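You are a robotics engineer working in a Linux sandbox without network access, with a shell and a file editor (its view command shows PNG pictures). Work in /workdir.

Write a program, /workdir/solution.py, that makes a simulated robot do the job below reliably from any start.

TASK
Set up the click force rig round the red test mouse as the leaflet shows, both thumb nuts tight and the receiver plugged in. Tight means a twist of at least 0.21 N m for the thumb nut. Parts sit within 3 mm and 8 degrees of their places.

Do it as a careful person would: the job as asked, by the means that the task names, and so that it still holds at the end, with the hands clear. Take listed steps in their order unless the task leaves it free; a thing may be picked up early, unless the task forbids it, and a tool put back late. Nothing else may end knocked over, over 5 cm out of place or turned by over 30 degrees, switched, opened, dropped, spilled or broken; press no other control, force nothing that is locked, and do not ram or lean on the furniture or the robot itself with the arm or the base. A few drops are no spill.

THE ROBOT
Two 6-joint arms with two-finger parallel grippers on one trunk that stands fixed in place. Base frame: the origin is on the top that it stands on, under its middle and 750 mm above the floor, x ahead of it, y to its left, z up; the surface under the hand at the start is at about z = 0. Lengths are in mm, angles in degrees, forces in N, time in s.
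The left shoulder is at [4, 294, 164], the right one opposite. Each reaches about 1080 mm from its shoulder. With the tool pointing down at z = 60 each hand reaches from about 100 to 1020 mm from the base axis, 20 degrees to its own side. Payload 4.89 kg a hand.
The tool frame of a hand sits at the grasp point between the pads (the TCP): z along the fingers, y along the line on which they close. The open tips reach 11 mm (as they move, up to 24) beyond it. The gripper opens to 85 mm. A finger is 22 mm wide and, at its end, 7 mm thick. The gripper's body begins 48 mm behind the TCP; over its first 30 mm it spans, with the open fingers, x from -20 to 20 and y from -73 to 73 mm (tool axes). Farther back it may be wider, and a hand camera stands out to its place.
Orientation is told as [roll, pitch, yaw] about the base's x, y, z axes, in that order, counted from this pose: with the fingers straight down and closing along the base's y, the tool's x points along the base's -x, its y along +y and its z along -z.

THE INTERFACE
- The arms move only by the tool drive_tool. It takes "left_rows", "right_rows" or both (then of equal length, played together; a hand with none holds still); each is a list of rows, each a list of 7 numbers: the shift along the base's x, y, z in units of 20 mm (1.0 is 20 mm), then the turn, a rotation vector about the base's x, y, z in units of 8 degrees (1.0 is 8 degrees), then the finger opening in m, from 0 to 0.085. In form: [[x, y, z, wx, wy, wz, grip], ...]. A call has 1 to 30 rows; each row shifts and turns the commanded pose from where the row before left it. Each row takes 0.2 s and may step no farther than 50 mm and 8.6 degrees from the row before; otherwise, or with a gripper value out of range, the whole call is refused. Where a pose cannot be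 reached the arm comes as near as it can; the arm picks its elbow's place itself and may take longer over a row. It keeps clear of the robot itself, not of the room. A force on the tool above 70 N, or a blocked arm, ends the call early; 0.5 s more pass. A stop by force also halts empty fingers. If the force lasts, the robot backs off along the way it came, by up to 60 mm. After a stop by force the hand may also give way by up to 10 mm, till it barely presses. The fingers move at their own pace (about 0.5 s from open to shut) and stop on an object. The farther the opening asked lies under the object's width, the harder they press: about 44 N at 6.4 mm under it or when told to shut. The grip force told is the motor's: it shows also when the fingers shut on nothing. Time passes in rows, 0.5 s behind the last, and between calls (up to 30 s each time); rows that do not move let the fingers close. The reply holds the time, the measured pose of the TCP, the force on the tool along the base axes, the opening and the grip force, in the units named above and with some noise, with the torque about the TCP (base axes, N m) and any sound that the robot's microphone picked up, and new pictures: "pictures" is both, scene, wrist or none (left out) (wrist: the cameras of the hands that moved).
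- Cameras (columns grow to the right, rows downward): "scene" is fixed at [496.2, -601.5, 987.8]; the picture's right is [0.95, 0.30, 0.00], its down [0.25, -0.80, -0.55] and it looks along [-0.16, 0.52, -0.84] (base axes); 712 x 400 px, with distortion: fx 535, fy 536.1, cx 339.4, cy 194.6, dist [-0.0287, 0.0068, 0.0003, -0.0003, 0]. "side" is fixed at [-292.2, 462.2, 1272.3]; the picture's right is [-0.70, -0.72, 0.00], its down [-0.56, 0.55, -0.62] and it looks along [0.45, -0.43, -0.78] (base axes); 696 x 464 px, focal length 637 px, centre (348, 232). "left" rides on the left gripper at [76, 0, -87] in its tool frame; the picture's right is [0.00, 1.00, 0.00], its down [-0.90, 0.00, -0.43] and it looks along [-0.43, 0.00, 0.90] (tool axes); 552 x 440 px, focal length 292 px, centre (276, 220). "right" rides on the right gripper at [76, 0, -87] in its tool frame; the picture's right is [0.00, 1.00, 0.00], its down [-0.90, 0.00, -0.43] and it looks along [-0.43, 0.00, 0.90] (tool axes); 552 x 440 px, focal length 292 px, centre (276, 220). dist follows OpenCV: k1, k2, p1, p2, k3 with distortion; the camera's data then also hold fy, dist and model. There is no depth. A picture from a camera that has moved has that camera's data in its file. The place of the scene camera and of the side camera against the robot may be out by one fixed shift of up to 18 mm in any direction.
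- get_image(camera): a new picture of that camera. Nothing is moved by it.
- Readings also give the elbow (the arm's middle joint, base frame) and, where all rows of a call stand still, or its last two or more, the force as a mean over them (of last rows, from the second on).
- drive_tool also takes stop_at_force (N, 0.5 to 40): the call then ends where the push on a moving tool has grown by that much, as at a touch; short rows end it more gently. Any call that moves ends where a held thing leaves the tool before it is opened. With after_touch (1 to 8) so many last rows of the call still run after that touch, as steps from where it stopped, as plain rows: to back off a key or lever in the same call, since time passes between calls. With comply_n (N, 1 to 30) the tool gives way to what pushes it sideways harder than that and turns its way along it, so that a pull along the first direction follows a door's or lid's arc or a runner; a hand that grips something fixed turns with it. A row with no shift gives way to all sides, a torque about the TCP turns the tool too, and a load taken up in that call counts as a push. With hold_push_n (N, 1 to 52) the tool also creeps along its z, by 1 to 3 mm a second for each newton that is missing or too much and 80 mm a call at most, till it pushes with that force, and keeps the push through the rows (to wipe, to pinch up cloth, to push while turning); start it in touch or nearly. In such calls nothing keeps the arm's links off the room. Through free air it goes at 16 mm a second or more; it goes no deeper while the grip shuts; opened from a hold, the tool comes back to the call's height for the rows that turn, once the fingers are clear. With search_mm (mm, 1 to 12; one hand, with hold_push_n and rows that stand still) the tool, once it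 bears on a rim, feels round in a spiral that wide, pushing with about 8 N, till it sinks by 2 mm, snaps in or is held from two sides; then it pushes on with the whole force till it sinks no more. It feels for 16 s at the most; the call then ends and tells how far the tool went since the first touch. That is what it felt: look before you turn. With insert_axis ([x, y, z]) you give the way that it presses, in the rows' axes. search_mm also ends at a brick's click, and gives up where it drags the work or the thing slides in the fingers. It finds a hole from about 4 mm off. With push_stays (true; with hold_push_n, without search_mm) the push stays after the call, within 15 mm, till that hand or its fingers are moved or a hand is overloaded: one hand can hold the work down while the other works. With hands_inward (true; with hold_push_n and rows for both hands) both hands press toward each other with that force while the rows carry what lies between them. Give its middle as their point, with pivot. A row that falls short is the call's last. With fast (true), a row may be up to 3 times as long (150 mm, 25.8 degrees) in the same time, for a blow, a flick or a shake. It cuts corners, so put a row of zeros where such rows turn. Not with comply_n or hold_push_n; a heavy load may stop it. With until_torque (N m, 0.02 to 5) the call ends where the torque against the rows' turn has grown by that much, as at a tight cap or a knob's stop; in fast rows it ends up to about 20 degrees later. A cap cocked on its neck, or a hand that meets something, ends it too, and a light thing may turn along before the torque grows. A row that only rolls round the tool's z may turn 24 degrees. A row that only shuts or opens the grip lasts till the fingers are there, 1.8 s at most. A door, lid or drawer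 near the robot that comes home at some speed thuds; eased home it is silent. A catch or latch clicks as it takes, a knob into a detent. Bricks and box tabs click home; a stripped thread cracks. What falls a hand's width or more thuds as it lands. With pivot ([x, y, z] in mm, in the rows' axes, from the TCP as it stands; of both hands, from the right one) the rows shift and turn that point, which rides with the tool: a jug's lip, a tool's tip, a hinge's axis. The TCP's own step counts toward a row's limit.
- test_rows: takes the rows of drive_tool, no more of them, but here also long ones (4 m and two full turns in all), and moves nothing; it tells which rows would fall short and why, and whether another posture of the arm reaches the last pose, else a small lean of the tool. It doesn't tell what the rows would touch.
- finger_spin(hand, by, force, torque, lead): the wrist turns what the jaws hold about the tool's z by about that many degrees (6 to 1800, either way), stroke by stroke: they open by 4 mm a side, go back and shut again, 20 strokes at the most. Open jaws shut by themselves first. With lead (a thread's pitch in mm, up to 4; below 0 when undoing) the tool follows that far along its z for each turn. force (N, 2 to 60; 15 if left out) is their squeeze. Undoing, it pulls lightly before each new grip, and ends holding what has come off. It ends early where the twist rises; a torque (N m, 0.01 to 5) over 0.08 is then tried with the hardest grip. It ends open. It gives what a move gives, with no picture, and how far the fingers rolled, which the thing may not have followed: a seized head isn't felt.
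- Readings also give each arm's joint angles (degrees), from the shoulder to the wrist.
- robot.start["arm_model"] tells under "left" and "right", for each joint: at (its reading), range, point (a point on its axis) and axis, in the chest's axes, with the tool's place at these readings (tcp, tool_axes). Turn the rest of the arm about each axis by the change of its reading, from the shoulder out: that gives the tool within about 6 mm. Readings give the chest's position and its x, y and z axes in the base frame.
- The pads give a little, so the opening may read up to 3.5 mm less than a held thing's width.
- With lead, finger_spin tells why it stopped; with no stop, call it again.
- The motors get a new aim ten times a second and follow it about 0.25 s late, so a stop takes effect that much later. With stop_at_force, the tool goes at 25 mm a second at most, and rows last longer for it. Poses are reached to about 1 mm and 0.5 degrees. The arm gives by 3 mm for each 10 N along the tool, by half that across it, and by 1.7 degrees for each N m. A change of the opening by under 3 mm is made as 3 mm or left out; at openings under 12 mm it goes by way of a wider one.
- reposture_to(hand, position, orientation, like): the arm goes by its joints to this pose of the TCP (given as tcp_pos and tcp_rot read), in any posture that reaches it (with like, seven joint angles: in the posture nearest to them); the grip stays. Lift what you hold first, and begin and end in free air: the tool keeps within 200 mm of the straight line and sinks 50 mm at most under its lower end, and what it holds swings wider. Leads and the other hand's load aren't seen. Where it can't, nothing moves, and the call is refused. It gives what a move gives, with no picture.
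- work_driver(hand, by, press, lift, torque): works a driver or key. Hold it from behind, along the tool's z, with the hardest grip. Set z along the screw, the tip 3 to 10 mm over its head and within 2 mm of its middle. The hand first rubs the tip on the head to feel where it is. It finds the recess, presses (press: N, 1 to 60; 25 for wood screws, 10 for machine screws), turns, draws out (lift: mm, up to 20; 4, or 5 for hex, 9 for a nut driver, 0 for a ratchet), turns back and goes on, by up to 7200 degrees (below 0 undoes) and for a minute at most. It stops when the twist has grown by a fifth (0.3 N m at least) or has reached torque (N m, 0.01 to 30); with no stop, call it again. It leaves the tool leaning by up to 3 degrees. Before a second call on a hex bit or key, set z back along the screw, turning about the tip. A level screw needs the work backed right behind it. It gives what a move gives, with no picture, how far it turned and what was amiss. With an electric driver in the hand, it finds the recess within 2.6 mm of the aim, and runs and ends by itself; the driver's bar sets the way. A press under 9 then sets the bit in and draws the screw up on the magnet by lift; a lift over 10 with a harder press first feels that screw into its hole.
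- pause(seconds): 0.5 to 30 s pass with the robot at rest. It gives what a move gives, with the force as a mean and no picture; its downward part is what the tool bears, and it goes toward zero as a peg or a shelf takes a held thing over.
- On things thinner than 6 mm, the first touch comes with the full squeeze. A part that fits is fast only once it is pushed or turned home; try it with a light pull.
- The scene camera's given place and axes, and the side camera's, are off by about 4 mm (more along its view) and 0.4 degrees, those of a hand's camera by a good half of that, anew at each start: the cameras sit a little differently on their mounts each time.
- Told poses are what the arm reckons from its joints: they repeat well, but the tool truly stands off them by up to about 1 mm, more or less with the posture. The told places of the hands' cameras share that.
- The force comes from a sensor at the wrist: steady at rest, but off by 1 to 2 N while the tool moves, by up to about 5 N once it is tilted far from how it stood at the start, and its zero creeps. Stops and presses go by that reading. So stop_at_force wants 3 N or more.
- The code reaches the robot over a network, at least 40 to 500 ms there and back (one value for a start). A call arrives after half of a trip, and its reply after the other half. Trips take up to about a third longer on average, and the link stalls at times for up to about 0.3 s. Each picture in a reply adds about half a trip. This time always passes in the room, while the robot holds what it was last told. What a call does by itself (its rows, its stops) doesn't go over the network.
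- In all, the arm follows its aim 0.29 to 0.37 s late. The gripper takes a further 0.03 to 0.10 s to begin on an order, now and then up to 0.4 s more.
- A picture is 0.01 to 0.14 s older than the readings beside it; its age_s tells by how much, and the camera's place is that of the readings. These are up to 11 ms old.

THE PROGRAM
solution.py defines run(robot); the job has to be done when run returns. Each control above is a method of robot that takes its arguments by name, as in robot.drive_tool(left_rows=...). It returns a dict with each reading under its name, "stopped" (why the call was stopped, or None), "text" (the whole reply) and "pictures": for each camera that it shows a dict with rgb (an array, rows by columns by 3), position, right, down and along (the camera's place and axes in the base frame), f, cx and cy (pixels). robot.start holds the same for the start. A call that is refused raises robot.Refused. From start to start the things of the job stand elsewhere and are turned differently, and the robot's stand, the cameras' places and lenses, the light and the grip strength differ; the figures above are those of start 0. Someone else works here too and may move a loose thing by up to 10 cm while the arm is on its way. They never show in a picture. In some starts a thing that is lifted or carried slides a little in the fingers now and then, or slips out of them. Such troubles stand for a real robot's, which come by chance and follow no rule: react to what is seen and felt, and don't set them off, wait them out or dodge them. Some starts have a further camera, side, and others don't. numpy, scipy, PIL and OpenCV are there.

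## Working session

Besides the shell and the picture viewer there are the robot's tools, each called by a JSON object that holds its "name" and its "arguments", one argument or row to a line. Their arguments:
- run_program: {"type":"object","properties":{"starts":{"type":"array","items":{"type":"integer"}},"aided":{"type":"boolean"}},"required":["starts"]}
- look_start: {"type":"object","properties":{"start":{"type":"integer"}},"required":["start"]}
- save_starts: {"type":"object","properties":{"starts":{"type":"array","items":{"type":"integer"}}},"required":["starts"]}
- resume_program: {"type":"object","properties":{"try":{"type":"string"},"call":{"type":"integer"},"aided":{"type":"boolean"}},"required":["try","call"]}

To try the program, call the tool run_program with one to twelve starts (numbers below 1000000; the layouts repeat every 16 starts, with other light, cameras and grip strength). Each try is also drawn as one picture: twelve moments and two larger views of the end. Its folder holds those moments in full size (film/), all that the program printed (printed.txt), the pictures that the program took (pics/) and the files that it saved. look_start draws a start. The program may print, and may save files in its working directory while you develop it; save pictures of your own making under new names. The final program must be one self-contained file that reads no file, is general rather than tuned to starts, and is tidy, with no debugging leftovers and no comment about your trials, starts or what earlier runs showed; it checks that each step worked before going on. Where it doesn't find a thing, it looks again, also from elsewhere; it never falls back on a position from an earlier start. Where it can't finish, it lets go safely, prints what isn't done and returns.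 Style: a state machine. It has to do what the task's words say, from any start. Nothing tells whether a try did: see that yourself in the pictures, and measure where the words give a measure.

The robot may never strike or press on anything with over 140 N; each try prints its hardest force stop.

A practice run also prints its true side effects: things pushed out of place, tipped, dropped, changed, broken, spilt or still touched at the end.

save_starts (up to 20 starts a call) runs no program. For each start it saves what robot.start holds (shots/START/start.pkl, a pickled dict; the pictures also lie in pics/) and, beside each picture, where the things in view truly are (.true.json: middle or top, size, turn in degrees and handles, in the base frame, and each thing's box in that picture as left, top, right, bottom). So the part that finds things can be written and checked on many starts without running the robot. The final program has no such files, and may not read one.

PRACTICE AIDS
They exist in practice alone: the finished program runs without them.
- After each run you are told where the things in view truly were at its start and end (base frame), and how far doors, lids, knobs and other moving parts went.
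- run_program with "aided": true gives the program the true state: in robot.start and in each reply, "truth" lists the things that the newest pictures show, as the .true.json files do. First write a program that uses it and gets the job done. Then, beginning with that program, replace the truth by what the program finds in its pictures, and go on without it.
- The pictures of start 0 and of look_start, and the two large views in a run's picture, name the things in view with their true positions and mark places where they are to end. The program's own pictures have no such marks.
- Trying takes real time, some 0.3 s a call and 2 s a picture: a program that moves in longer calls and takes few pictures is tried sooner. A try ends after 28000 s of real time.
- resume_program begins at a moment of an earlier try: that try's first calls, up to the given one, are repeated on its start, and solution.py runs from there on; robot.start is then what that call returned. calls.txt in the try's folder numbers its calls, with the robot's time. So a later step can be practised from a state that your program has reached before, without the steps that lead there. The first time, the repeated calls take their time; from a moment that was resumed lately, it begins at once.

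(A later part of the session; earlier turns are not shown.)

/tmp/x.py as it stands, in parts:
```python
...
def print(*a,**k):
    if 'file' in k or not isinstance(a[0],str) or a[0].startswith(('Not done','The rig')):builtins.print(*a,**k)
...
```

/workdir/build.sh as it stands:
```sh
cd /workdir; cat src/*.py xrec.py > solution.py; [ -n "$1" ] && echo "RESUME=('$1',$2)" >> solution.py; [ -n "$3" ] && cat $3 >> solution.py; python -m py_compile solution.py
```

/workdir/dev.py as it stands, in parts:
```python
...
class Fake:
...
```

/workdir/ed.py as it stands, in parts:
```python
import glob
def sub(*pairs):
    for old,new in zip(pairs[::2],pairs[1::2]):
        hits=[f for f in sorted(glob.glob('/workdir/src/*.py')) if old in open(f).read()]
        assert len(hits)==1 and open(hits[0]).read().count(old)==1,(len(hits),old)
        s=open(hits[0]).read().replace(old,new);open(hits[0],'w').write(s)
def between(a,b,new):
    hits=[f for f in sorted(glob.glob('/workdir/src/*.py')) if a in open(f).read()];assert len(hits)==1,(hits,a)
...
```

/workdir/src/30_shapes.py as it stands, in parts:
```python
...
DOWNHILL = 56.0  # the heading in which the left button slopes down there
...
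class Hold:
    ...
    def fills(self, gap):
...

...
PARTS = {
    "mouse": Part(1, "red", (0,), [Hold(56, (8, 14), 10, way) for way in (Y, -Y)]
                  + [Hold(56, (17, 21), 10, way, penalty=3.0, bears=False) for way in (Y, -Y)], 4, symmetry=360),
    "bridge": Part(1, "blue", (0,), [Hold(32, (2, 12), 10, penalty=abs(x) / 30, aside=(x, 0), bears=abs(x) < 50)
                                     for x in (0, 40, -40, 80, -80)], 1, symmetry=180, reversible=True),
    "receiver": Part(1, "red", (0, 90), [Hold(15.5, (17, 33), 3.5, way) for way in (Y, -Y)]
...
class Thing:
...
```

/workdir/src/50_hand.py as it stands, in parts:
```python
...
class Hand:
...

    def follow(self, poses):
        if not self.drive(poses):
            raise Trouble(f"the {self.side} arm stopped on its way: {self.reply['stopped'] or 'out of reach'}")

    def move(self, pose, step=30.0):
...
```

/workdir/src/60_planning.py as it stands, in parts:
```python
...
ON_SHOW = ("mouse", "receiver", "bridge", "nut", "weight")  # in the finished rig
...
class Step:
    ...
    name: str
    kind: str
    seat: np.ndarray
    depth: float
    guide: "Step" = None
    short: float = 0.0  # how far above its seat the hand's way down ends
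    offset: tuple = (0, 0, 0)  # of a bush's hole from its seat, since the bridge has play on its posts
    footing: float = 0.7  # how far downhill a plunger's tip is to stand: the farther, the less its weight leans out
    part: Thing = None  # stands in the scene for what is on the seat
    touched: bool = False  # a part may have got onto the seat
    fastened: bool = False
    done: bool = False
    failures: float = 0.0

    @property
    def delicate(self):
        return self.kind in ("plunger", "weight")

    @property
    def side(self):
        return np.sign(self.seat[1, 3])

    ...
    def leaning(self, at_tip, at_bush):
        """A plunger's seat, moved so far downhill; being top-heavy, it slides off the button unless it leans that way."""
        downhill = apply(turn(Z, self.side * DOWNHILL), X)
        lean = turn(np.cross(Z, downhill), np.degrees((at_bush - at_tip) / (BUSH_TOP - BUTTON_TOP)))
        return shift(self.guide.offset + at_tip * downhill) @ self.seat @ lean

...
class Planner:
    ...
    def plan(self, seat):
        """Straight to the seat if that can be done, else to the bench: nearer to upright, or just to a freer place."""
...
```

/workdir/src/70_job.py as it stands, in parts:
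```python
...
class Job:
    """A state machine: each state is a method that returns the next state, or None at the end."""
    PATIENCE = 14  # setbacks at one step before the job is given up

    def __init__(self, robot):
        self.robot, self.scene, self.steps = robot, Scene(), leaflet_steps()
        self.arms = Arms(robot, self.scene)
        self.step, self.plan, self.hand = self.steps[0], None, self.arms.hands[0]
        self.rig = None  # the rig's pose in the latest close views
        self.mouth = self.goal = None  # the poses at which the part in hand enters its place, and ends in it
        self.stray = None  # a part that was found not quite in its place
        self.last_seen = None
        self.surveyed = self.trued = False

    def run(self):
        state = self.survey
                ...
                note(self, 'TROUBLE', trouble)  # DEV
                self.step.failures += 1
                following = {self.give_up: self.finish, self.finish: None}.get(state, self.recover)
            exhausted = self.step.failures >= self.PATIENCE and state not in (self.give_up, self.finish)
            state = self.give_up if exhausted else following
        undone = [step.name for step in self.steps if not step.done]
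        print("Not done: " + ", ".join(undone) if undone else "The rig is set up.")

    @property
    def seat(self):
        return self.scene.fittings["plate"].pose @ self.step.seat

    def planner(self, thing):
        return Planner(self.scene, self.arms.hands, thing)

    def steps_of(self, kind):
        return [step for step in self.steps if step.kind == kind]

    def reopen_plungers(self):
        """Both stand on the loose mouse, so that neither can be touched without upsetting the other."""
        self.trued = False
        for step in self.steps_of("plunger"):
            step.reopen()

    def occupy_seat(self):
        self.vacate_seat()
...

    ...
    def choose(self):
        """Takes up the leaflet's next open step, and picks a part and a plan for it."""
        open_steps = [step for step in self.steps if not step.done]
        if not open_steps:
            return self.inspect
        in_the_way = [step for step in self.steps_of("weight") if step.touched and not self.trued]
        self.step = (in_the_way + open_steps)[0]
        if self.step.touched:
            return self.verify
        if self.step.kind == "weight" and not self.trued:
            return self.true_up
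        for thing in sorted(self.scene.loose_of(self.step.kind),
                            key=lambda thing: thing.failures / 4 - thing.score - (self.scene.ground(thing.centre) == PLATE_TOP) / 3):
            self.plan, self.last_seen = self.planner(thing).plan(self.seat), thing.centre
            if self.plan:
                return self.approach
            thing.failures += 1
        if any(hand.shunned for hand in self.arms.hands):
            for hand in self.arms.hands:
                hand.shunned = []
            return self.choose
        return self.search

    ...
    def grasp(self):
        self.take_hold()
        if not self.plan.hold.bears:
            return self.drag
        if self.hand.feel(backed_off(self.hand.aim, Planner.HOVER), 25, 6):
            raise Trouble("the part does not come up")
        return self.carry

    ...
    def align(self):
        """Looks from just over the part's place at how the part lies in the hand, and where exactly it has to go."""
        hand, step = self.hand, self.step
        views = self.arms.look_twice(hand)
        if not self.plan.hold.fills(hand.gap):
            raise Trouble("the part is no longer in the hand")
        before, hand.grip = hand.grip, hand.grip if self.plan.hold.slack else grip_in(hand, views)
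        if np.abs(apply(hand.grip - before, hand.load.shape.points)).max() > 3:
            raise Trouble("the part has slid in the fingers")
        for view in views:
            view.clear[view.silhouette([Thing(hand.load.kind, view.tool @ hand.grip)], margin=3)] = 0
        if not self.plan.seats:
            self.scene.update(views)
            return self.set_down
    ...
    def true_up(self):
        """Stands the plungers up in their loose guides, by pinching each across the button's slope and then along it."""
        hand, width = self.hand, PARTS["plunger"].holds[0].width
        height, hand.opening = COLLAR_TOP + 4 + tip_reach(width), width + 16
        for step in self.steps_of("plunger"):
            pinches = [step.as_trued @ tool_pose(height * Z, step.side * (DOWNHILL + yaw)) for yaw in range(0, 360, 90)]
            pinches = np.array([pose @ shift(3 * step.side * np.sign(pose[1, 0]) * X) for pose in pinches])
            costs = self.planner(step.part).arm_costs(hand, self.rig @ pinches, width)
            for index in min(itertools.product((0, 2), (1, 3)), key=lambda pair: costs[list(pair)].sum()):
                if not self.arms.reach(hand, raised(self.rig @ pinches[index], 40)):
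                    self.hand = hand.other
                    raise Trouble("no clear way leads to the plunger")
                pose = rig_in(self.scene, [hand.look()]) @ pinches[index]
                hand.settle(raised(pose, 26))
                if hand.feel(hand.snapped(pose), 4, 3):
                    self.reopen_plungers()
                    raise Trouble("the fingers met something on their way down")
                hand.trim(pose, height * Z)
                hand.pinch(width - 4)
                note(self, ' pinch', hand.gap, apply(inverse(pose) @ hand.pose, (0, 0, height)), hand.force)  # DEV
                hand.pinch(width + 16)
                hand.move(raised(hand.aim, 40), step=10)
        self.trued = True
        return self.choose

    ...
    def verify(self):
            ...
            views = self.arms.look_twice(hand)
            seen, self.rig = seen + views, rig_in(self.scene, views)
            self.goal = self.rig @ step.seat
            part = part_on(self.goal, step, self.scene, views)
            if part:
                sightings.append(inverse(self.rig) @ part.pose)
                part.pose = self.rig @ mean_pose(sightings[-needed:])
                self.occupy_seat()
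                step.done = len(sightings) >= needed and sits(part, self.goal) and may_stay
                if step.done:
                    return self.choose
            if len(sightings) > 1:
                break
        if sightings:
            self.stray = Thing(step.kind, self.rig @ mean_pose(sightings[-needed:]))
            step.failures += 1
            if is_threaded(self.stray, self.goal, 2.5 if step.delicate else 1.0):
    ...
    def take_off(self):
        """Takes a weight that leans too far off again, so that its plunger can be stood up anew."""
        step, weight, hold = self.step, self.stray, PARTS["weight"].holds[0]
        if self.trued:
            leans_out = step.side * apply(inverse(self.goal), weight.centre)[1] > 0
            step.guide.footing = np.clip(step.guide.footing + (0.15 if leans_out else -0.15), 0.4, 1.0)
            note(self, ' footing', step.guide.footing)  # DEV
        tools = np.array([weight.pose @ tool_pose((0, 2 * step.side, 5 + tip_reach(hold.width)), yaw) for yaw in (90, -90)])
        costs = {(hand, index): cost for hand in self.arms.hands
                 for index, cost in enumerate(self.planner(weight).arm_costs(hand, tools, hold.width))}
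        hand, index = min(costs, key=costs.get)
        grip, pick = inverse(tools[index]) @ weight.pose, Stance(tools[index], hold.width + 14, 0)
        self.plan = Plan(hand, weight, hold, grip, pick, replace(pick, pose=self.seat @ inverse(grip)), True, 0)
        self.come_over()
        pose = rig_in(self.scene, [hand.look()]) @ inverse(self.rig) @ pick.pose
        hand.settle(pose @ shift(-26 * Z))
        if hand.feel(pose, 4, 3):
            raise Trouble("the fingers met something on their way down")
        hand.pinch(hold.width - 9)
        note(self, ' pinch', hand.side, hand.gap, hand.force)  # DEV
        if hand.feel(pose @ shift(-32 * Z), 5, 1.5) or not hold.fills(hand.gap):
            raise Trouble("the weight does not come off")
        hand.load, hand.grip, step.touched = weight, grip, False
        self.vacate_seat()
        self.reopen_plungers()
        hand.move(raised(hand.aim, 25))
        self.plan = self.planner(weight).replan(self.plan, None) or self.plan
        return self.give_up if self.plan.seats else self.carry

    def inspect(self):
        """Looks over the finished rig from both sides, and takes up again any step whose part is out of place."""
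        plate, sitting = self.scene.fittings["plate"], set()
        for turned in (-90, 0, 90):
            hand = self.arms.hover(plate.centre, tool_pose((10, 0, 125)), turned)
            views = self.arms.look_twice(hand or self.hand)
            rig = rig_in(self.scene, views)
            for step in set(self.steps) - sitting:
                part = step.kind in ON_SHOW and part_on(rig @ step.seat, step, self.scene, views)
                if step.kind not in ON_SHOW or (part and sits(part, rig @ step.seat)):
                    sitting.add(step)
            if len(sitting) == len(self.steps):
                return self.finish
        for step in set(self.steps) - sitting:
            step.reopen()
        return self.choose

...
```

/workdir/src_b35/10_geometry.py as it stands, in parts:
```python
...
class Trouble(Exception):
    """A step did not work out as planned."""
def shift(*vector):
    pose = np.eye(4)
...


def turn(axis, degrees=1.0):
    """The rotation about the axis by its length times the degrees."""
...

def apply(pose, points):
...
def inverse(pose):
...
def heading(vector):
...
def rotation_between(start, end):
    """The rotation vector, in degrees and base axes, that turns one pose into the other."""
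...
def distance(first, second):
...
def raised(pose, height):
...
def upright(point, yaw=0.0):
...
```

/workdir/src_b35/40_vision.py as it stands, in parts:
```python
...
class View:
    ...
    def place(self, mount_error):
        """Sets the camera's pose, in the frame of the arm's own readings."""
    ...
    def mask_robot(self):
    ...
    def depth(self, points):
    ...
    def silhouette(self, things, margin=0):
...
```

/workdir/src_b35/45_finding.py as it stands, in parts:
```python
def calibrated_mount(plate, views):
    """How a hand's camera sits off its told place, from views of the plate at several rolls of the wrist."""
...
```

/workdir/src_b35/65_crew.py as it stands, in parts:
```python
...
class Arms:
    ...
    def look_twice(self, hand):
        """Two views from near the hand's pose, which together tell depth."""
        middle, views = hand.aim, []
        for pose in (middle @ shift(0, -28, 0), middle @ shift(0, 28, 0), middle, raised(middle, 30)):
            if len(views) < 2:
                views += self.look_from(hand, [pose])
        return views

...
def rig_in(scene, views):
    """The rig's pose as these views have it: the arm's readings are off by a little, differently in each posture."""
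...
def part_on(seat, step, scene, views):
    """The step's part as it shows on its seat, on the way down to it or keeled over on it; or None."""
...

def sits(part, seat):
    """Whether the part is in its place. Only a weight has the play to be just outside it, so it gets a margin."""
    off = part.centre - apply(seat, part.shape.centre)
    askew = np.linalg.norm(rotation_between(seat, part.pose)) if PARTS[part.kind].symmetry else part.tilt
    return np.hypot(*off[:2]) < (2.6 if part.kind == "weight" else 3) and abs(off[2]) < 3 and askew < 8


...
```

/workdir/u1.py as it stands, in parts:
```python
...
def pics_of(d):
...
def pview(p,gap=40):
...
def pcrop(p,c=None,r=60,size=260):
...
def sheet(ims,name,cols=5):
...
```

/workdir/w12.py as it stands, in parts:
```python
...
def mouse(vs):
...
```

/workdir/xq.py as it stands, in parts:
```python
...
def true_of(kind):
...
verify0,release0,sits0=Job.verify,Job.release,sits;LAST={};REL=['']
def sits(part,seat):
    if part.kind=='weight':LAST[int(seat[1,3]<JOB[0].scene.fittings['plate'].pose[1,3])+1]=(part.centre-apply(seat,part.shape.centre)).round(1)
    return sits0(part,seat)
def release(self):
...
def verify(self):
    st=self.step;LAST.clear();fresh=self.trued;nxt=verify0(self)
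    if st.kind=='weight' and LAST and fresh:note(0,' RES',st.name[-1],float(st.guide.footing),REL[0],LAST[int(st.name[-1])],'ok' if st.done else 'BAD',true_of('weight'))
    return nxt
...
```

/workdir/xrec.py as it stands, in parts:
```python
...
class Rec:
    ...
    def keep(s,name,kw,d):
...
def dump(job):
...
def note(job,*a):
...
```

```bash
cd /workdir && export OMP_NUM_THREADS=1 && cat > u4.py <<'EOF'
from u1 import *
import os,dev
def rebuild(d,xy):
    P=pics_of(d);job=Job(Fake());f=f'/workdir/scenes/{d}.cal'
    if os.path.exists(f):M,pose=pickle.load(open(f,'rb'))
    else:
        plate=Thing('plate',shift(*xy,0));M={}
        for side in('right','left'):
            vs=[pview(p,85) for p in P[:19] if p['side']==side and 110<p['tool'][2,3]<160]
            for _ in range(2):
                M[side],pose,mis=calibrated_mount(plate,vs);plate.pose=upright(pose[:3,3],heading(pose[:3,0]))
        pose=plate.pose;pickle.dump((M,pose),open(f,'wb'))
    job.scene.fittings['plate']=Thing('plate',pose)
    def view(p,gap=32):v=pview(p,gap);v.place(M[p['side']]);v.mask_robot();return v
    for s in job.steps[:15]:job.step=s;job.occupy_seat()
    return job,P,view
if __name__=='__main__':
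    job,P,view=rebuild(sys.argv[1],eval(sys.argv[2]));W=job.steps_of('weight');pl=job.scene.fittings['plate'].pose;i=0;mouse=job.steps[5]
    while i<len(P)-1:
        a,b=P[i:i+2];i+=1;mid=apply(inverse(pl),(a['tool'][:3,3]+b['tool'][:3,3])/2)
        if a['n']<int(sys.argv[3]) or b['n']!=a['n']+2 or abs(distance(a['tool'],b['tool'])-56)>4 or abs(mid[0]-25)>8 or abs(abs(mid[1])-14.5)>8:continue
        st=W[int(mid[1]<0)];vs=[view(a),view(b)]
        if 175<mid[2]<182:
            rig=rig_in(job.scene,vs);t=part_on(rig@st.seat,st,job.scene,vs);m=part_on(rig@mouse.seat,mouse,job.scene,vs)
            print(a['n'],a['side'][0],st.name,t and (apply(inverse(rig@st.seat),t.centre)-(0,0,9)).round(1),t and np.degrees(t.pose[:2,2]).round(),t and round(t.score,2),'mouse',m and apply(inverse(rig),m.centre)[:2].round(1),m and round(rotation_between(rig,m.pose)[2],1))
        elif 152<mid[2]<157.5:
            rig=rig_in(job.scene,vs);o=[]
            for v in vs:v.clear[v.silhouette([Thing('weight',shift(v.tool[:3,3]-27*Z))],margin=3)]=0
            for g in job.steps_of('plunger'):
                t=part_on(rig@g.seat,g,job.scene,vs);o+=[t and (apply(inverse(rig@g.seat)@t.pose,53*Z)-53*Z).round(1),t and np.degrees(t.pose[:2,2]).round()]
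            print(a['n'],a['side'][0],'  pre',st.name[-1],*o)
EOF
python u4.py 036_start1606 "(260,20)" 540 > a.txt 2>&1 & python u4.py 036_start1601 "(360,-80)" 560 > b.txt 2>&1; wait; cat a.txt; echo; cat b.txt
```

```text
553 l   pre 1 [ 1.3  1.5 -0.9] [2. 3.] [ 0.1 -2.8 -3. ] [1. 1.]
565 l weight 1 [1.1 2.3 0.5] [2. 2.] 0.59 mouse [-3.3  0.4] 0.8
749 r   pre 1 [0.4 1.5 1. ] [ 3. -1.] [-0.  -0.8 -0.8] [2. 2.]
887 r   pre 1 [0.5 0.3 0.9] [ 0. -3.] [ 0.2 -1.2  0.6] [1. 1.]
914 r   pre 1 [-0.4  1.9 -0.6] [0. 0.] [-0.1 -1.3 -0.2] [ 0. -2.]
945 r   pre 2 None None [ 0.6 -1.7  0. ] [ 1. -3.]
988 r weight 1 [-4.5 -3.8 -1. ] [-4. -6.] 0.49 mouse [-3.7  0.3] 0.4
1014 r weight 2 [ 1.1  0.4 -0.5] [0. 0.] 0.71 mouse [-4.   0.4] 0.1
1149 r   pre 1 [ 0.2  1.  -0.1] [-0. -4.] [ 0.1 -1.3  0.3] [1. 1.]
1291 r   pre 1 [ 0.6  0.8 -0.3] [ 0. -5.] [ 0.3 -1.2 -0.3] [3. 1.]
1442 r   pre 1 [-0.5  0.3  0.1] [-1. -4.] [-1.3 -2.2 -0.3] [-7. -4.]

570 l   pre 1 [ 0.4  1.7 -0. ] [2. 2.] [-0.4  0.3  1.5] [-0.  4.]
582 l weight 1 [ 1.   1.2 -0.2] [ 1. -0.] 0.58 mouse [-2.9 -0.1] -0.4
587 l weight 1 [0.6 0.7 0.5] [-1.  1.] 0.73 mouse [-2.9 -0.3] -0.5
605 l   pre 2 None None [ 0.1 -0.9  0.7] [1. 0.]
624 l weight 2 [-0.3 -2.6  0.8] [-1. -4.] 0.7 mouse [-2.9 -0.3] -0.5
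779 l   pre 1 [0.7 2.6 0.4] [3. 3.] [-0.3  0.6  1.7] [0. 5.]
919 l   pre 1 [0.3 2.5 0.3] [3. 3.] [-0.5  1.6  2.1] [-1. 10.]
1120 l   pre 1 [0.4 2.2 0.2] [3. 2.] [ 0.2 -5.1 -3.9] [ 3. -4.]
1150 l   pre 2 None None [ 0.4 -1.1  0.7] [ 1. -0.]
```

```bash
cd /workdir && export OMP_NUM_THREADS=1 && sed -i 's/abs(mid\[0\]-25)>8 or abs(abs(mid\[1\])-14.5)>8/abs(mid[0]-25)>13 or abs(abs(mid[1])-14.5)>13/' u4.py; python u4.py 036_start1606 "(260,20)" 540 > a.txt 2>&1 & python u4.py 036_start1601 "(360,-80)" 560 > b.txt 2>&1; wait; grep -v pre a.txt; echo; grep -v pre b.txt; python u4.py 036_start1604 "(360,-80)" 440 > a.txt 2>&1 & python u4.py 036_start1607 "(360,-80)" 500 > b.txt 2>&1; wait; echo; cat a.txt; echo; cat b.txt
```

```text
565 l weight 1 [1.1 2.3 0.5] [2. 2.] 0.59 mouse [-3.3  0.4] 0.8
570 l weight 1 [ 0.9  2.5 -0. ] [2. 3.] 0.72 mouse [-3.8  0.3] 0.4
619 l weight 1 [ 0.9  1.9 -0.3] [3. 2.] 0.59 mouse [-3.3  0.2] 0.6
624 l weight 1 [ 0.9  2.5 -0.2] [2. 4.] 0.73 mouse [-3.7  0.3] 0.4
761 r weight 1 [ 2.1  2.7 -0.7] [4. 3.] 0.69 mouse [-4.   0.6] 0.7
766 r weight 1 [ 1.3  2.5 -0.6] [3. 2.] 0.62 mouse [-4.8  0.5] 0.8
926 r weight 1 [ 1.   0.2 -0.7] [ 0. -1.] 0.6 mouse [-4.   0.3] 0.9
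931 r weight 1 [0.8 0.1 0.1] [ 0. -0.] 0.77 mouse [-3.7  0.4] 0.6
958 r weight 2 [ 0.9  0.2 -0.1] [1. 0.] 0.67 mouse [-4.   0.4] 0.1
963 r weight 2 [ 0.6  0.1 -0.2] [1. 1.] 0.61 mouse [-3.5  0.3] 0.2
983 r weight 1 [-3.9 -4.5 -1.5] [-4. -6.] 0.56 mouse [-4.1  0. ] 0.7
988 r weight 1 [-4.5 -3.8 -1. ] [-4. -6.] 0.49 mouse [-3.7  0.3] 0.4
1014 r weight 2 [ 1.1  0.4 -0.5] [0. 0.] 0.71 mouse [-4.   0.4] 0.1
1019 r weight 2 [ 0.5  0.5 -1.2] [1. 2.] 0.57 mouse [-3.5  0.3] 0.4
1165 r weight 1 [1.5 2.6 0.1] [1. 1.] 0.73 mouse [-4.   0.7] 0.8
1170 r weight 1 [1.3 2.2 0.1] [2. 1.] 0.69 mouse [-4.5  0.8] 0.9
1308 r weight 1 [ 3.1 -0.3 -1.3] [ 5. -2.] 0.68 mouse [-4.   0.6] 1.1
1313 r weight 1 [ 2.2 -0.5 -0.2] [ 3. -2.] 0.59 mouse [-4.7  0.8] 0.9
1456 r weight 1 [1.2 3.9 1. ] [2. 3.] 0.67 mouse [-3.6  1.1] 1.3
1461 r weight 1 [ 1.3  3.6 -0.1] [3. 4.] 0.67 mouse [-3.8  0.9] 1.1

582 l weight 1 [ 1.   1.2 -0.2] [ 1. -0.] 0.58 mouse [-2.9 -0.1] -0.4
587 l weight 1 [0.6 0.7 0.5] [-1.  1.] 0.73 mouse [-2.9 -0.3] -0.5
619 l weight 2 [-0.3 -2.8 -0. ] [ 2. -4.] 0.59 mouse [-3.2 -0.4] -1.0
624 l weight 2 [-0.3 -2.6  0.8] [-1. -4.] 0.7 mouse [-2.9 -0.3] -0.5
649 l weight 1 [0.9 1.1 0.2] [2. 1.] 0.63 mouse [-2.9  0.1] -0.5
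654 l weight 1 [0.5 0.7 0.4] [-1.  0.] 0.74 mouse [-2.8 -0.3] -0.5
793 l weight 1 [ 1.2  2.7 -0.6] [2. 5.] 0.51 mouse [-3.3  0.1] -0.3
798 l weight 1 [0.8 2.4 0.6] [2. 4.] 0.73 mouse [-3.1 -0.9] -0.9
932 l weight 1 [ 1.8  2.2 -1. ] [3. 4.] 0.58 mouse [-3.7 -0.5] -1.1
937 l weight 1 [ 1.9  2.5 -0.3] [3. 4.] 0.71 mouse [-3.8 -0.4] -1.0
1133 l weight 1 [0.3 1.7 0.5] [3. 2.] 0.55 mouse [-3.5  0.1] -2.2
1138 l weight 1 [-0.   1.9  0.7] [-0.  2.] 0.74 mouse [-2.5  0.4] -1.5
1163 l weight 2 [ 1.1 -2.   0. ] [ 3. -3.] 0.66 mouse [-2.5  0.6] -1.4
1168 l weight 2 [ 0.6 -2.6  1. ] [ 2. -1.] 0.57 mouse [-2.2 -0.2] -1.6

498 l   pre 1 [ 0.2  1.5 -0.5] [2. 2.] None None
512 l weight 1 [ 0.7  3.6 -0.3] [2. 2.] 0.66 mouse [-3.7 -2.1] 0.2
517 l weight 1 [ 0.7  3.2 -0.5] [0. 4.] 0.69 mouse [-3.6 -2.1] 0.3
635 l   pre 1 [ 0.2  2.3 -0.1] [1. 1.] [-0.6 -3.8 -4.2] [ 2. -2.]
649 l weight 1 [ 0.7  1.8 -0.2] [1. 3.] 0.61 mouse [-3.3 -0.7] -0.8
654 l weight 1 [ 0.6  1.9 -0.6] [1. 4.] 0.66 mouse [-3.5 -1.4] -1.0
668 r   pre 2 None None [-0.3 -2.   0.7] [-0. -2.]
681 r weight 2 [-0.3 -1.8  0.5] [-1. -2.] 0.67 mouse [-3.7 -1.2] -1.0
686 r weight 2 [-0.4 -2.   0.8] [-0. -1.] 0.66 mouse [-3.4 -1. ] -0.9

535 l   pre 1 [-0.   2.   0.6] [1. 1.] [-0.5  0.6  2.6] [-2.  4.]
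547 l weight 1 [-0.1  0.8 -0.3] [2. 1.] 0.58 mouse [-2.6 -0.4] 0.3
552 l weight 1 [ 0.4  0.9 -0.5] [0. 1.] 0.75 mouse [-2.9 -0.3] 0.3
566 r   pre 2 None None [ 0.5 -2.4  0.3] [ 1. -1.]
579 r weight 2 [ 1.  -2.5  0.5] [ 2. -3.] 0.73 mouse [-2.7 -0.4] 0.1
584 r weight 2 [ 1.1 -2.7  1. ] [ 2. -3.] 0.65 mouse [-2.5 -0.8] 0.5
611 l weight 1 [0.1 0.6 0.2] [ 1. -0.] 0.61 mouse [-2.7 -0.3] 0.4
616 l weight 1 [ 0.1  0.1 -0.2] [ 0. -0.] 0.77 mouse [-2.8 -0.5] 0.3
734 l   pre 1 [ 0.7  1.7 -0.3] [2. 2.] [-0.6  0.2  2. ] [-2.  2.]
748 l weight 1 [-0.3  3.3 -0.4] [1. 2.] 0.57 mouse [-2.9 -0.9] -0.1
753 l weight 1 [-0.1  3.2 -0.1] [1. 4.] 0.67 mouse [-3.1 -1.2] -0.1
875 l   pre 1 [0.2 2.2 0.1] [2. 1.] [-0.9  0.9  2.5] [-1.  3.]
887 l weight 1 [-0.1  2.1 -0.2] [2. 3.] 0.6 mouse [-3.1 -0.9] 0.3
892 l weight 1 [ 0.2  1.9 -0.1] [-0.  2.] 0.72 mouse [-3.2 -0.9] 0.2
905 l   pre 2 None None [-0.5 -1.   0.2] [0. 2.]
918 l weight 2 [ 1.1 -1.3  0.1] [ 1. -1.] 0.66 mouse [-3.1 -0.8] -0.2
923 l weight 2 [ 1.2 -1.7  0.7] [ 1. -0.] 0.66 mouse [-3.  -1.3] -0.2
```

```bash
cd /workdir && grep -H " RES" runs/03[0-5]*/notes.txt runs/02[5-9]*/notes.txt | sed 's/runs\///; s/_start/s/; s/\/notes.txt:/ /; s/  RES//; s/  */ /g' | cut -c1-110 | tail -75
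```

```text
035s52 904 1 0.7 [-0.4 1.2 1.1] [1.7 1.4 0.4] ok 575,-381,9/-80/0 387,-64,93/157/3
035s52 937 2 0.7 [-0.2 -0.7 2. ] [ 0.5 -2.3 0.5] ok 386,-96,93/58/3 387,-64,93/157/3
035s53 909 1 0.7 [-0.2 0.6 0.8] [ 0.6 1.1 -0.2] ok 386,-64,93/166/1 288,-311,9/-143/0
035s53 946 2 0.7 [ 0.2 -0.9 2.4] [ 0.2 -1.8 -0.1] ok 385,-64,93/166/1 385,-96,93/-172/1
035s57 618 1 0.7 [-0.2 1.6 0.6] [-0.2 1.6 0.9] ok 418,-4,9/86/0 335,36,93/-66/1
035s57 649 2 0.7 [-0.1 -0.9 2.2] [ 0.4 -2.1 0.5] ok 335,4,93/158/2 335,36,93/-66/1
035s58 863 1 0.7 [ 0.3 1.4 -0.1] [1.7 0.7 0.6] ok 349,-323,9/-161/0 387,-15,93/-111/3
035s58 966 2 0.7 [ 0.4 -1.1 1.9] [ 0.6 -1.4 0.2] ok 385,-46,93/-10/179 387,-16,93/-111/3
035s61 848 1 0.7 [0.3 1.6 0.9] [0.1 2.2 0.3] ok 499,-285,9/-56/0 385,37,93/47/2
035s61 881 2 0.7 [ 0.1 -1.4 2.2] [ 0.4 -1.8 0.7] ok 385,4,93/76/2 385,37,93/47/2
035s63 603 1 0.7 [-0.3 0.3 1.3] [-0.3 0.7 0.5] ok 232,-169,9/167/0 385,-65,93/-12/1
035s63 646 2 0.7 [-0.5 -1.6 1.4] [-0.4 -1.8 0.3] ok 385,-96,93/151/1 385,-65,93/-12/1
025s16 526 1 [0.3 2.1 1.9] [1.1 2.1 0.6] ok b:25 15/2 w:26 16/2 m:-3 0/-89
025s16 557 2 [ 1. -0.5 1.7] [ 1. -1.4 0.7] ok b:25 -15/1 w:26 -16/2 W:26 16/2 m:-3 0/-89
025s16 562 inspect finish [0.9 1.7 0.5] [ 1.2 -1.4 0.3]
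025s16 752 1 [0.6 1.4 2.2] [1.6 1.7 0.3] ok b:25 15/4 w:27 16/4 m:-3 0/-90
025s16 785 2 [-0.3 -1.5 0.3] [-0.5 -1.9 0.3] ok b:25 -15/1 w:25 -16/2 W:27 16/3 m:-3 0/-90
025s16 790 inspect finish [1.8 1.6 0.1] [-0.3 -1.9 0.1]
025s16 977 1 [0.1 1.6 2.5] [ 0.8 2.4 -0.1] ok b:25 15/3 w:26 17/3 m:-4 0/-90
025s16 1006 2 [ 0.3 -1.1 2.8] [ 1.1 -2.1 0.1] ok b:25 -15/3 w:26 -16/3 W:26 17/3 m:-4 0/-90
025s16 1016 inspect finish [ 0.8 2.4 -0.1] [ 1.5 -1.5 0.7]
025s17 535 1 [0.8 1.1 1. ] [1.8 2. 0.4] BAD b:25 15/3 w:27 17/3 m:-3 0/-90
025s17 720 1 [1.2 2.2 2.1] [ 1.5 2.3 -0. ] BAD b:25 15/2 w:27 17/2 m:-3 0/-90
025s17 877 1 [-0.2 1. 1.7] [0.2 2.2 0.3] ok b:25 16/3 w:25 17/3 m:-3 -1/-90
025s17 915 2 [-0.4 -0.9 2.2] [-0. -1.2 1.1] ok b:25 -15/0 w:25 -16/1 W:25 17/3 m:-3 -1/-90
025s17 925 inspect finish [ 0.4 2. -0.3] [ 0.1 -1.1 0.7]
025s21 517 1 [0.3 0.7 1.2] [0.4 0.4 0.6] ok b:25 15/0 w:26 15/1 m:-2 0/-90
025s21 554 2 [ 1.2 -2. 2.3] [ 1.9 -1.9 0.6] BAD b:25 -15/2 w:27 -16/2 W:26 15/1 m:-2 0/-90
025s21 729 1 [0.7 1.3 3.5] [2. 1.6 0. ] ok b:25 15/3 w:27 16/3 m:-2 0/-90
025s21 761 2 [ 0.4 -1.9 1.4] [ 0.6 -2.3 0.3] ok b:25 -15/0 w:26 -17/1 W:27 16/2 m:-2 0/-90
025s21 766 inspect finish [1.9 1.7 0.1] [ 0.6 -2.4 -0.1]
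025s21 956 1 [0.4 1.8 1.3] [0.5 1.9 0. ] ok b:25 15/0 w:26 16/1 m:-2 0/-90
025s21 988 2 [ 0.9 -1.9 1. ] [ 0.9 -2.6 0.7] BAD b:25 -15/2 w:26 -17/2 W:26 16/1 m:-2 0/-90
025s21 1185 1 [-0. 1. 1.8] [ 0.2 0.7 -0.5] ok b:25 15/0 w:25 15/1 m:-4 -1/-90
025s21 1216 2 [ 0.8 -1.8 2. ] [ 1.6 -2.6 0.3] BAD b:25 -16/2 w:27 -17/2 W:25 15/1 m:-4 -1/-90
025s21 1397 1 [ 0.6 -0.3 1. ] [ 1. -0.4 -0.1] ok b:25 15/0 w:26 14/1 m:-4 -1/-90
025s21 1430 2 [ 0.7 -2.1 2.3] [ 1.3 -2.9 0.2] BAD b:26 -15/2 w:26 -17/2 W:26 14/1 m:-4 -1/-90
025s24 587 1 [0.6 0.8 1. ] [0.9 0.8 0.1] ok b:25 15/2 w:26 15/2 m:-2 0/-91
025s24 620 2 [ 0.6 -1.6 2.2] [ 0.8 -1.6 0.1] ok b:25 -15/0 w:26 -16/1 W:26 15/2 m:-2 0/-91
025s24 625 inspect finish [ 0.6 0.9 -0. ] [ 0.7 -1.3 0.4]
025s24 814 1 [0.2 1. 0.9] [0.4 1.4 0.1] ok b:25 15/0 w:25 16/0 m:-2 0/-90
025s24 844 2 [ 1.4 -1.4 0.9] [1.7 4.6 0. ] BAD b:25 -14/7 w:27 -10/7 W:25 16/0 m:-2 0/-90
025s24 1019 1 [0.2 1.4 2.3] [1.4 2.9 0.5] BAD b:25 15/4 w:26 17/4 m:-4 0/-90
025s24 1156 1 [0.7 1.5 2.5] [ 0.7 2.9 -0.2] BAD b:25 15/3 w:26 17/3 m:-3 0/-90
025s26 604 1 [1.1 0.4 2.4] [ 1.8 1.6 -0. ] ok b:26 15/3 w:27 16/3 m:-2 0/-90
025s26 637 2 [ 0.8 -1.7 2.1] [ 1. -3.3 0.5] BAD b:25 -16/3 w:26 -18/3 W:27 16/3 m:-2 0/-90
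025s26 853 1 [1.4 0.9 1.9] [2.1 1.4 0.3] ok b:26 15/3 w:27 16/3 m:-3 0/-90
025s26 884 2 [ 0.5 -1. 2. ] [ 1.8 -2.5 0.6] BAD b:26 -16/4 w:27 -17/4 W:27 16/3 m:-3 0/-90
025s26 1060 1 [1. 0.5 1.5] [1.9 2.7 0.3] BAD b:26 15/4 w:27 17/4 m:-3 0/-90
025s28 524 1 [-0.1 0.4 1.1] [2.2 1.5 0.3] BAD b:25 15/4 w:27 16/4 m:-2 1/-91
025s28 675 1 [-0.2 0.7 0.8] [1. 2.2 0.6] ok b:25 15/4 w:26 17/4 m:-3 1/-91
025s28 707 2 [ 0.7 -2.1 3.2] [ 1.8 -2. 0. ] BAD b:25 -15/2 w:27 -16/2 W:26 17/4 m:-3 1/-91
025s28 892 1 [0.4 0.5 0.5] [1. 1.8 0.6] ok b:25 15/3 w:26 16/3 m:-3 1/-91
025s28 923 2 [ 0.6 -2.1 1.1] [ 0.4 -2.9 0.2] BAD b:25 -15/2 w:25 -17/2 W:26 16/3 m:-3 1/-91
025s28 1097 1 [0.7 0.5 1.4] [ 0.8 1.1 -0.2] ok b:25 15/2 w:26 16/2 m:-3 2/-90
025s28 1127 2 [-0.1 -2.3 1.8] [-0.2 -2.8 0.1] BAD b:25 -15/1 w:25 -17/1 W:26 16/2 m:-3 2/-90
025s29 536 1 [0.7 1.6 2.3] [0.5 2.1 0.4] ok b:25 15/2 w:26 17/2 m:-3 0/-90
025s29 581 2 [ 0.8 -2. 1.6] [ 1. -0.9 0.8] ok b:25 -15/0 w:26 -15/179 W:25 16/2 m:-3 0/-90
025s29 586 inspect finish [0.2 2.2 0.2] [ 1. -0.5 0.5]
025s29 769 1 [0.6 1.4 0.8] [ 0.4 1.5 -0.2] ok b:25 15/0 w:25 16/179 m:-3 0/-90
025s29 817 2 [ 0.5 -1.5 2.1] [ 0.9 -1.2 0.6] ok b:25 -15/0 w:26 -16/2 W:25 16/179 m:-3 0/-90
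025s29 822 inspect finish [0.3 1.7 0.1] [ 0.9 -0.9 0.5]
025s29 1008 1 [1.1 0.9 1.1] [1.3 2. 0.4] ok b:25 15/3 w:26 16/177 m:-3 1/-90
025s29 1039 2 [ 0.4 -1.8 1.1] [ 0.4 -2.2 -0. ] ok b:25 -15/2 w:25 -17/2 W:26 16/177 m:-3 1/-90
025s29 1044 inspect finish [ 1.4 1.8 -0.2] [ 0.2 -2.5 -0.5]
026s33 789 1 0.7 [ 0.1 1.6 -0.6] [ 0.4 2.4 -0.3] ok 285,-414,9/-106/0 385,-63,93/-2/2
026s33 823 2 0.7 [-0.3 -1.4 1.3] [-0.3 -2.2 0.6] ok 385,-97,93/-136/3 385,-63,93/-2/2
026s37 895 1 0.7 [0.7 1.3 0.4] [ 0.1 1.7 -0.5] ok 385,-64,93/167/2 286,-309,9/-145/0
026s37 962 2 0.7 [-0.2 -1.5 0.6] [ 0.8 -1.8 -0.3] ok 385,-64,93/167/1 386,-96,93/-180/2
026s39 1015 1 0.7 [0.4 1.3 1.1] [0.5 1.6 0.2] ok 385,-64,93/-74/1 422,-272,9/-136/0
026s39 1047 2 0.7 [ 0.7 -1.2 1. ] [-0.1 -1.8 0.2] ok 385,-64,93/-74/0 385,-96,93/-46/1
026s40 1004 1 0.7 [0.2 0.5 1.3] [1.1 1.3 0.5] ok 451,152,10/-83/90 386,136,93/-37/3
026s40 1169 2 0.7 [ 0.5 -1.7 0.5] [ 1.2 -2.4 -0.3] BAD 386,103,93/91/2 386,136,93/-37/3
026s40 1337 1 0.7 [0.6 0.5 2.1] [1.4 1.3 0.1] ok 386,136,93/129/1 180,20,9/-37/0
026s40 1368 2 0.85 [ 0.9 -1.4 0.4] [ 0.9 -1.8 0.1] ok 386,136,93/129/1 386,104,93/-53/1
```

```bash
cd /workdir && grep -l pivot x*.py; cat > solution.py <<'EOF'
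import numpy as np
def run(robot):
    last=[None]
    def go(name,rows,**k):
        r=robot.drive_tool(left_rows=[[x/20,y/20,z/20,a/8,b/8,c/8,.085] for x,y,z,a,b,c in rows],**k);r=robot.pause(seconds=.5)
        p=np.r_[r['left_tcp_pos'],r['left_tcp_rot']]
        if last[0] is not None:print(name,(p-last[0]).round(1).tolist())
        last[0]=p
    go('',[(-10,0,0,0,0,0)])
    for d in(.3,.3,.3,.7):go('shift %.1f'%d,[(0,d,0,0,0,0)])
    for arm in(17,17,34,-23):
        go('piv %d'%arm,[(0,0,0,0,0,1)],pivot=[-arm,0,0]);go(' back',[(0,0,0,0,0,-1)])
    go('piv shift',[(0,.3,0,0,0,0)],pivot=[10,0,0])
    go('stop .3',[(0,.3,0,0,0,0)],stop_at_force=10)
    go('comply .3',[(0,.3,0,0,0,0)],comply_n=20)
    go('fast .3',[(0,.3,0,0,0,0)],fast=True)
    go('10.3/-10',[(0,10.3,0,0,0,0),(0,-10,0,0,0,0)])
    go('10.3',[(0,10.3,0,0,0,0)]);go('-10',[(0,-10,0,0,0,0)])
EOF
```

```text
(no output)
```

{"name": "run_program", "arguments": {
  "starts": [0],
  "aided": true
}}

```text
start 0: the program ran to its end; ended at 53 s after 40 calls; force stops 0; side effects: none; picture: runs/039_start0/film.png
truly, at the start (base frame, mm): locating pin middle [358.0, 187.0, 14.0], turned -51.0 degrees; locating pin middle [360.0, 269.0, 14.0], turned 97.0 degrees; locating pin middle [357.0, 119.0, 14.0], turned -136.0 degrees; locating pin middle [231.0, -180.0, 14.0], turned -77.0 degrees; red test mouse middle [416.0, 35.0, 16.0], turned -90.0 degrees; guide bridge middle [409.0, -414.0, 6.0], turned -148.0 degrees; spacer middle [108.0, 45.0, 20.0], turned 165.0 degrees; guide bush middle [342.0, 316.0, 10.0], turned -45.0 degrees; plunger middle [135.0, -60.0, 8.0], turned 147.0 degrees; ring weight middle [169.0, -155.0, 9.0], turned 152.0 degrees; spacer middle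 [202.0, 45.0, 20.0], turned 65.0 degrees; guide bush middle [233.0, -100.0, 10.0], turned -131.0 degrees; plunger middle [360.0, -282.0, 8.0], turned 119.0 degrees; ring weight middle [283.0, -317.0, 9.0], turned -82.0 degrees; red receiver middle [260.0, -238.0, 26.0], turned -89.0 degrees; thumb nut middle [244.0, -46.0, 8.0], turned 11.0 degrees
truly, at the end (base frame, mm): locating pin middle [358.0, 187.0, 14.0], turned -51.0 degrees; locating pin middle [360.0, 269.0, 14.0], turned 97.0 degrees; locating pin middle [357.0, 119.0, 14.0], turned -136.0 degrees; locating pin middle [231.0, -180.0, 14.0], turned -77.0 degrees; red test mouse middle [416.0, 35.0, 16.0], turned -90.0 degrees; guide bridge middle [409.0, -414.0, 6.0], turned -148.0 degrees; spacer middle [108.0, 45.0, 20.0], turned 165.0 degrees; guide bush middle [342.0, 316.0, 10.0], turned -45.0 degrees; plunger middle [135.0, -60.0, 8.0], turned 147.0 degrees; ring weight middle [169.0, -155.0, 9.0], turned 152.0 degrees; spacer middle [202.0, 45.0, 20.0], turned 65.0 degrees; guide bush middle [233.0, -100.0, 10.0], turned -131.0 degrees; plunger middle [360.0, -282.0, 8.0], turned 119.0 degrees; ring weight middle [283.0, -317.0, 9.0], turned -82.0 degrees; red receiver middle [260.0, -238.0, 26.0], turned -89.0 degrees; thumb nut middle [244.0, -46.0, 8.0], turned 11.0 degrees
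shift 0.3 [0.0, 0.0, 0.0, 0.0, 0.0, 0.0]
shift 0.3 [0.0, 0.0, 0.0, 0.0, 0.0, 0.0]
shift 0.3 [0.0, 0.0, 0.0, 0.0, 0.0, 0.0]
shift 0.7 [-0.1, 0.8, 0.2, 0.0, 0.0, 0.0]
piv 17 [-0.5, 0.9, -0.5, 0.0, 0.0, 1.1]
 back [0.0, 0.0, 0.0, 0.0, 0.0, -1.0]
piv 17 [0.0, 0.0, 0.0, 0.0, 0.0, 1.1]
 back [0.0, 0.0, -0.1, 0.0, 0.0, -1.0]
piv 34 [0.4, 1.0, 1.1, 0.0, 0.0, 1.0]
 back [0.0, 0.0, 0.0, 0.0, 0.0, -1.0]
piv -23 [0.0, 0.0, -0.1, 0.0, 0.0, 0.8]
 back [0.0, 0.0, 0.0, 0.0, 0.0, -1.0]
piv shift [0.0, 0.0, 0.0, 0.0, 0.0, 0.0]
stop .3 [0.0, 0.0, 0.0, 0.0, 0.0, 0.0]
comply .3 [0.0, 0.0, 0.0, 0.0, 0.0, 0.0]
fast .3 [-0.2, 0.8, 0.0, 0.0, 0.0, 0.0]
10.3/-10 [0.2, 0.2, -0.4, 0.0, 0.0, 0.0]
10.3 [-0.1, 9.9, 0.4, 0.0, 0.0, 0.0]
-10 [0.2, -9.6, -0.2, 0.0, 0.0, 0.0]
```

```bash
cd /workdir && export OMP_NUM_THREADS=1 && cat > u5.py <<'EOF'
from u1 import *
ims=[]
for d,c,ns in [('036_start1601',(385,-94.5,75),(447,449)),('036_start1605',(385,-94.5,90),(654,656)),('036_start1606',(285,5.5,90),(585,587))]:
    P={p['n']:p for p in pics_of(d)};ims+=[pcrop(P[n],c,45,200) for n in ns]
sheet(ims,'u3',6)
EOF
python u5.py; python u1.py 036_start1605 400 524
```

```text
403l 400,-322,86 y-30 l0 | 405l 428,-273,86 y-30 l0 | 413l 413,-297,86 y-29 l0 | 417r 448,-317,86 y-29 l41 | 423r 449,-317,28 y-29 l41 | 427r 407,-116,166 y75 l-40 | 429r 353,-102,166 y75 l-40 | 439r 413,-119,169 y75 l-42 | 441r 359,-105,172 y75 l-42 | 443r 387,-63,153 y55 l1 | 451r 384,-62,152 y-34 l1 | 460r 386,-98,154 y-57 l1 | 468r 382,-98,153 y34 l0 | 476r 212,-364,87 y45 l36 | 482r 213,-363,29 y45 l36 | 486r 413,-68,155 y75 l36 | 488r 358,-54,155 y75 l36 | 493r 413,-68,155 y75 l36 | 495r 359,-53,156 y75 l36 | 500r 208,-82,86 y75 l36 | 502r 154,-68,86 y75 l36 | 509r 181,-75,87 y75 l36 | 512r 413,-67,161 y71 l0 | 514r 361,-49,160 y71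 l0 | 517r 394,-40,161 y-219 l0 | 519r 358,-83,160 y-219 l0
```

View /workdir/v/u3.png

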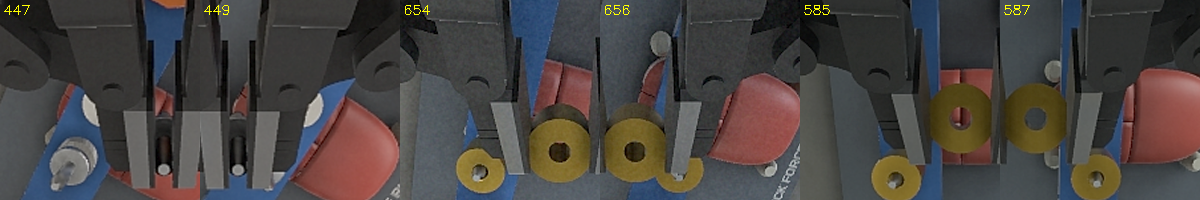

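```bash
cd /workdir && export OMP_NUM_THREADS=1 && python - <<'EOF'
from ed import *
sub('''        """Two views from near the hand's pose, which together tell depth."""
        middle, views = hand.aim, []
        for pose in (middle @ shift(0, -28, 0), middle @ shift(0, 28, 0), middle, raised(middle, 30)):
''','''        """Two views from near the hand's pose, which together tell depth; a leaning hand draws back to see under itself."""
        middle, views = hand.aim @ shift(-50 * max(hand.aim[2, 0], 0) * (X + Z)), []
        for pose in (middle @ shift(0, -28, 0), middle @ shift(0, 28, 0), middle, raised(middle, 30), hand.aim):
''','''        hand, step = self.hand, self.step
        views = self.arms.look_twice(hand)
        if not self.plan.hold.fills(hand.gap):
''','''        hand, step, over = self.hand, self.step, self.hand.aim
        views = self.arms.look_twice(hand)
        if distance(hand.aim, over) > 30 and not self.arms.go(hand, over):
            raise Trouble("no clear way leads to the part's place")
        if not self.plan.hold.fills(hand.gap):
''','''def sits(part, seat):
    """Whether the part is in its place. Only a weight has the play to be just outside it, so it gets a margin."""
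''','''def sits(part, seat, margin):
    """Whether the part is in its place. Only a weight has the play to be just outside it, and has to keep the margin."""
''','''(2.6 if part.kind == "weight" else 3)''','''3 - margin * (part.kind == "weight")''',
'''sits(part, self.goal) and may_stay''','''sits(part, self.goal, self.margin) and may_stay''',
'''                if step.kind not in ON_SHOW or (part and sits(part, rig @ step.seat)):''','''                if step.kind not in ON_SHOW or step.given_up or (part and sits(part, rig @ step.seat, self.margin)):''',
'''    done: bool = False
''','''    done: bool = False
    given_up: bool = False  # its part stays on the seat, though not quite in place
''','''        open_steps = [step for step in self.steps if not step.done]
''','''        open_steps = [step for step in self.steps if not (step.done or step.given_up)]
''','''    PATIENCE = 14  # setbacks at one step before the job is given up
''','''    PATIENCE = 14  # setbacks at one step before the job is given up
    ROUNDS = 10  # times that the weights are taken off again, before one that leans too far is left as it is
''','''        self.surveyed = self.trued = False
''','''        self.surveyed = self.trued = False
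        self.rounds = 0
''','''    def planner(self, thing):
''','''    @property
    def margin(self):
        """What is taken off the tolerance for errors of measurement; less, once that proves hard to keep."""
        return 0.4 * (1 - self.rounds / self.ROUNDS)

    def planner(self, thing):
''','''        step, weight, hold = self.step, self.stray, PARTS["weight"].holds[0]
        if self.trued:
''','''        step, weight, hold = self.step, self.stray, PARTS["weight"].holds[0]
        step.given_up = self.trued and self.rounds >= self.ROUNDS
        if step.given_up:
            return self.choose
        if self.trued:
            self.rounds += 1
            for each in self.steps_of("plunger") + self.steps_of("weight"):
                each.failures = 0.0
''','''            raise Trouble(f"the {self.side} arm stopped on its way: {self.reply['stopped'] or 'out of reach'}")
''','''            raise Trouble(f"the {self.side} arm stopped on its way: {self.hindrance}")
''','''    def follow(self, poses):
''','''    @property
    def hindrance(self):
        return (self.reply["stopped"] or "out of reach").partition(";")[0]

    def follow(self, poses):
''','''Trouble("the part does not come up")''','''Trouble(f"the part does not come up: {self.hand.hindrance}")''',
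'''apply(turn(Z, self.side * DOWNHILL), X)''','''apply(turn(Z, self.side * self.way), X)''',
'''step.side * (DOWNHILL + yaw)''','''step.side * (step.way + yaw)''',
'''    part: Thing = None  # stands in''','''    way: float = DOWNHILL
    part: Thing = None  # stands in''')
EOF
sed -i 's/^def sits(part,seat):/def sits(part,seat,m):/; s/return sits0(part,seat)/return sits0(part,seat,m)/; s/float(st.guide.footing),REL/float(st.guide.footing),float(st.guide.way),self.hand.side[0],np.round(st.guide.guide.offset[:2],2),REL/' xq.py
cat > x13.py <<'EOF'
RNG=np.random.default_rng();CYC=[0];true0,verify1=Job.true_up,Job.verify;CYCLES=5
def true_up(self):
    for s in self.steps_of('plunger'):s.footing,s.way=RNG.choice([.4,.7,1.0]),RNG.choice([15.,35.,56.])
    return true0(self)
def verify(self):
    st=self.step;fresh=self.trued;nxt=verify1(self)
    if st.kind=='weight' and fresh and LAST and nxt==self.take_off:st.done=True;return self.choose
    return nxt
def inspect(self):
    w=self.steps_of('weight');self.step=w[0];note(0,' AGAIN');verify1(self);CYC[0]+=1;note(0,' TRUE',true_of('bush'),'m',true_of('test mouse'))
    if CYC[0]>=CYCLES:
        for s in w:s.done=True
        return self.finish
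    self.reopen_plungers()
    for s in self.steps[13:]:s.done=False;s.failures=0
    return self.choose
Job.true_up,Job.verify,Job.inspect=true_up,verify,inspect
EOF
cat xq.py x13.py > x14.py; sh build.sh "" "" x14.py; python u1.py 036_start1604 519 560
```

```text
519l 378,-38,177 y37 l0 | 521l 389,-60,170 y-90 l-3 | 529l 152,-77,87 y-90 l0 | 531l 208,-77,88 y-90 l0 | 538l 182,-78,103 y-90 l0 | 541l 396,-95,159 y-3 l0 | 543l 398,-38,159 y-3 l0 | 546l 417,-67,158 y67 l0 | 548l 365,-46,159 y67 l0 | 555l 387,-63,110 y-75 l0
```

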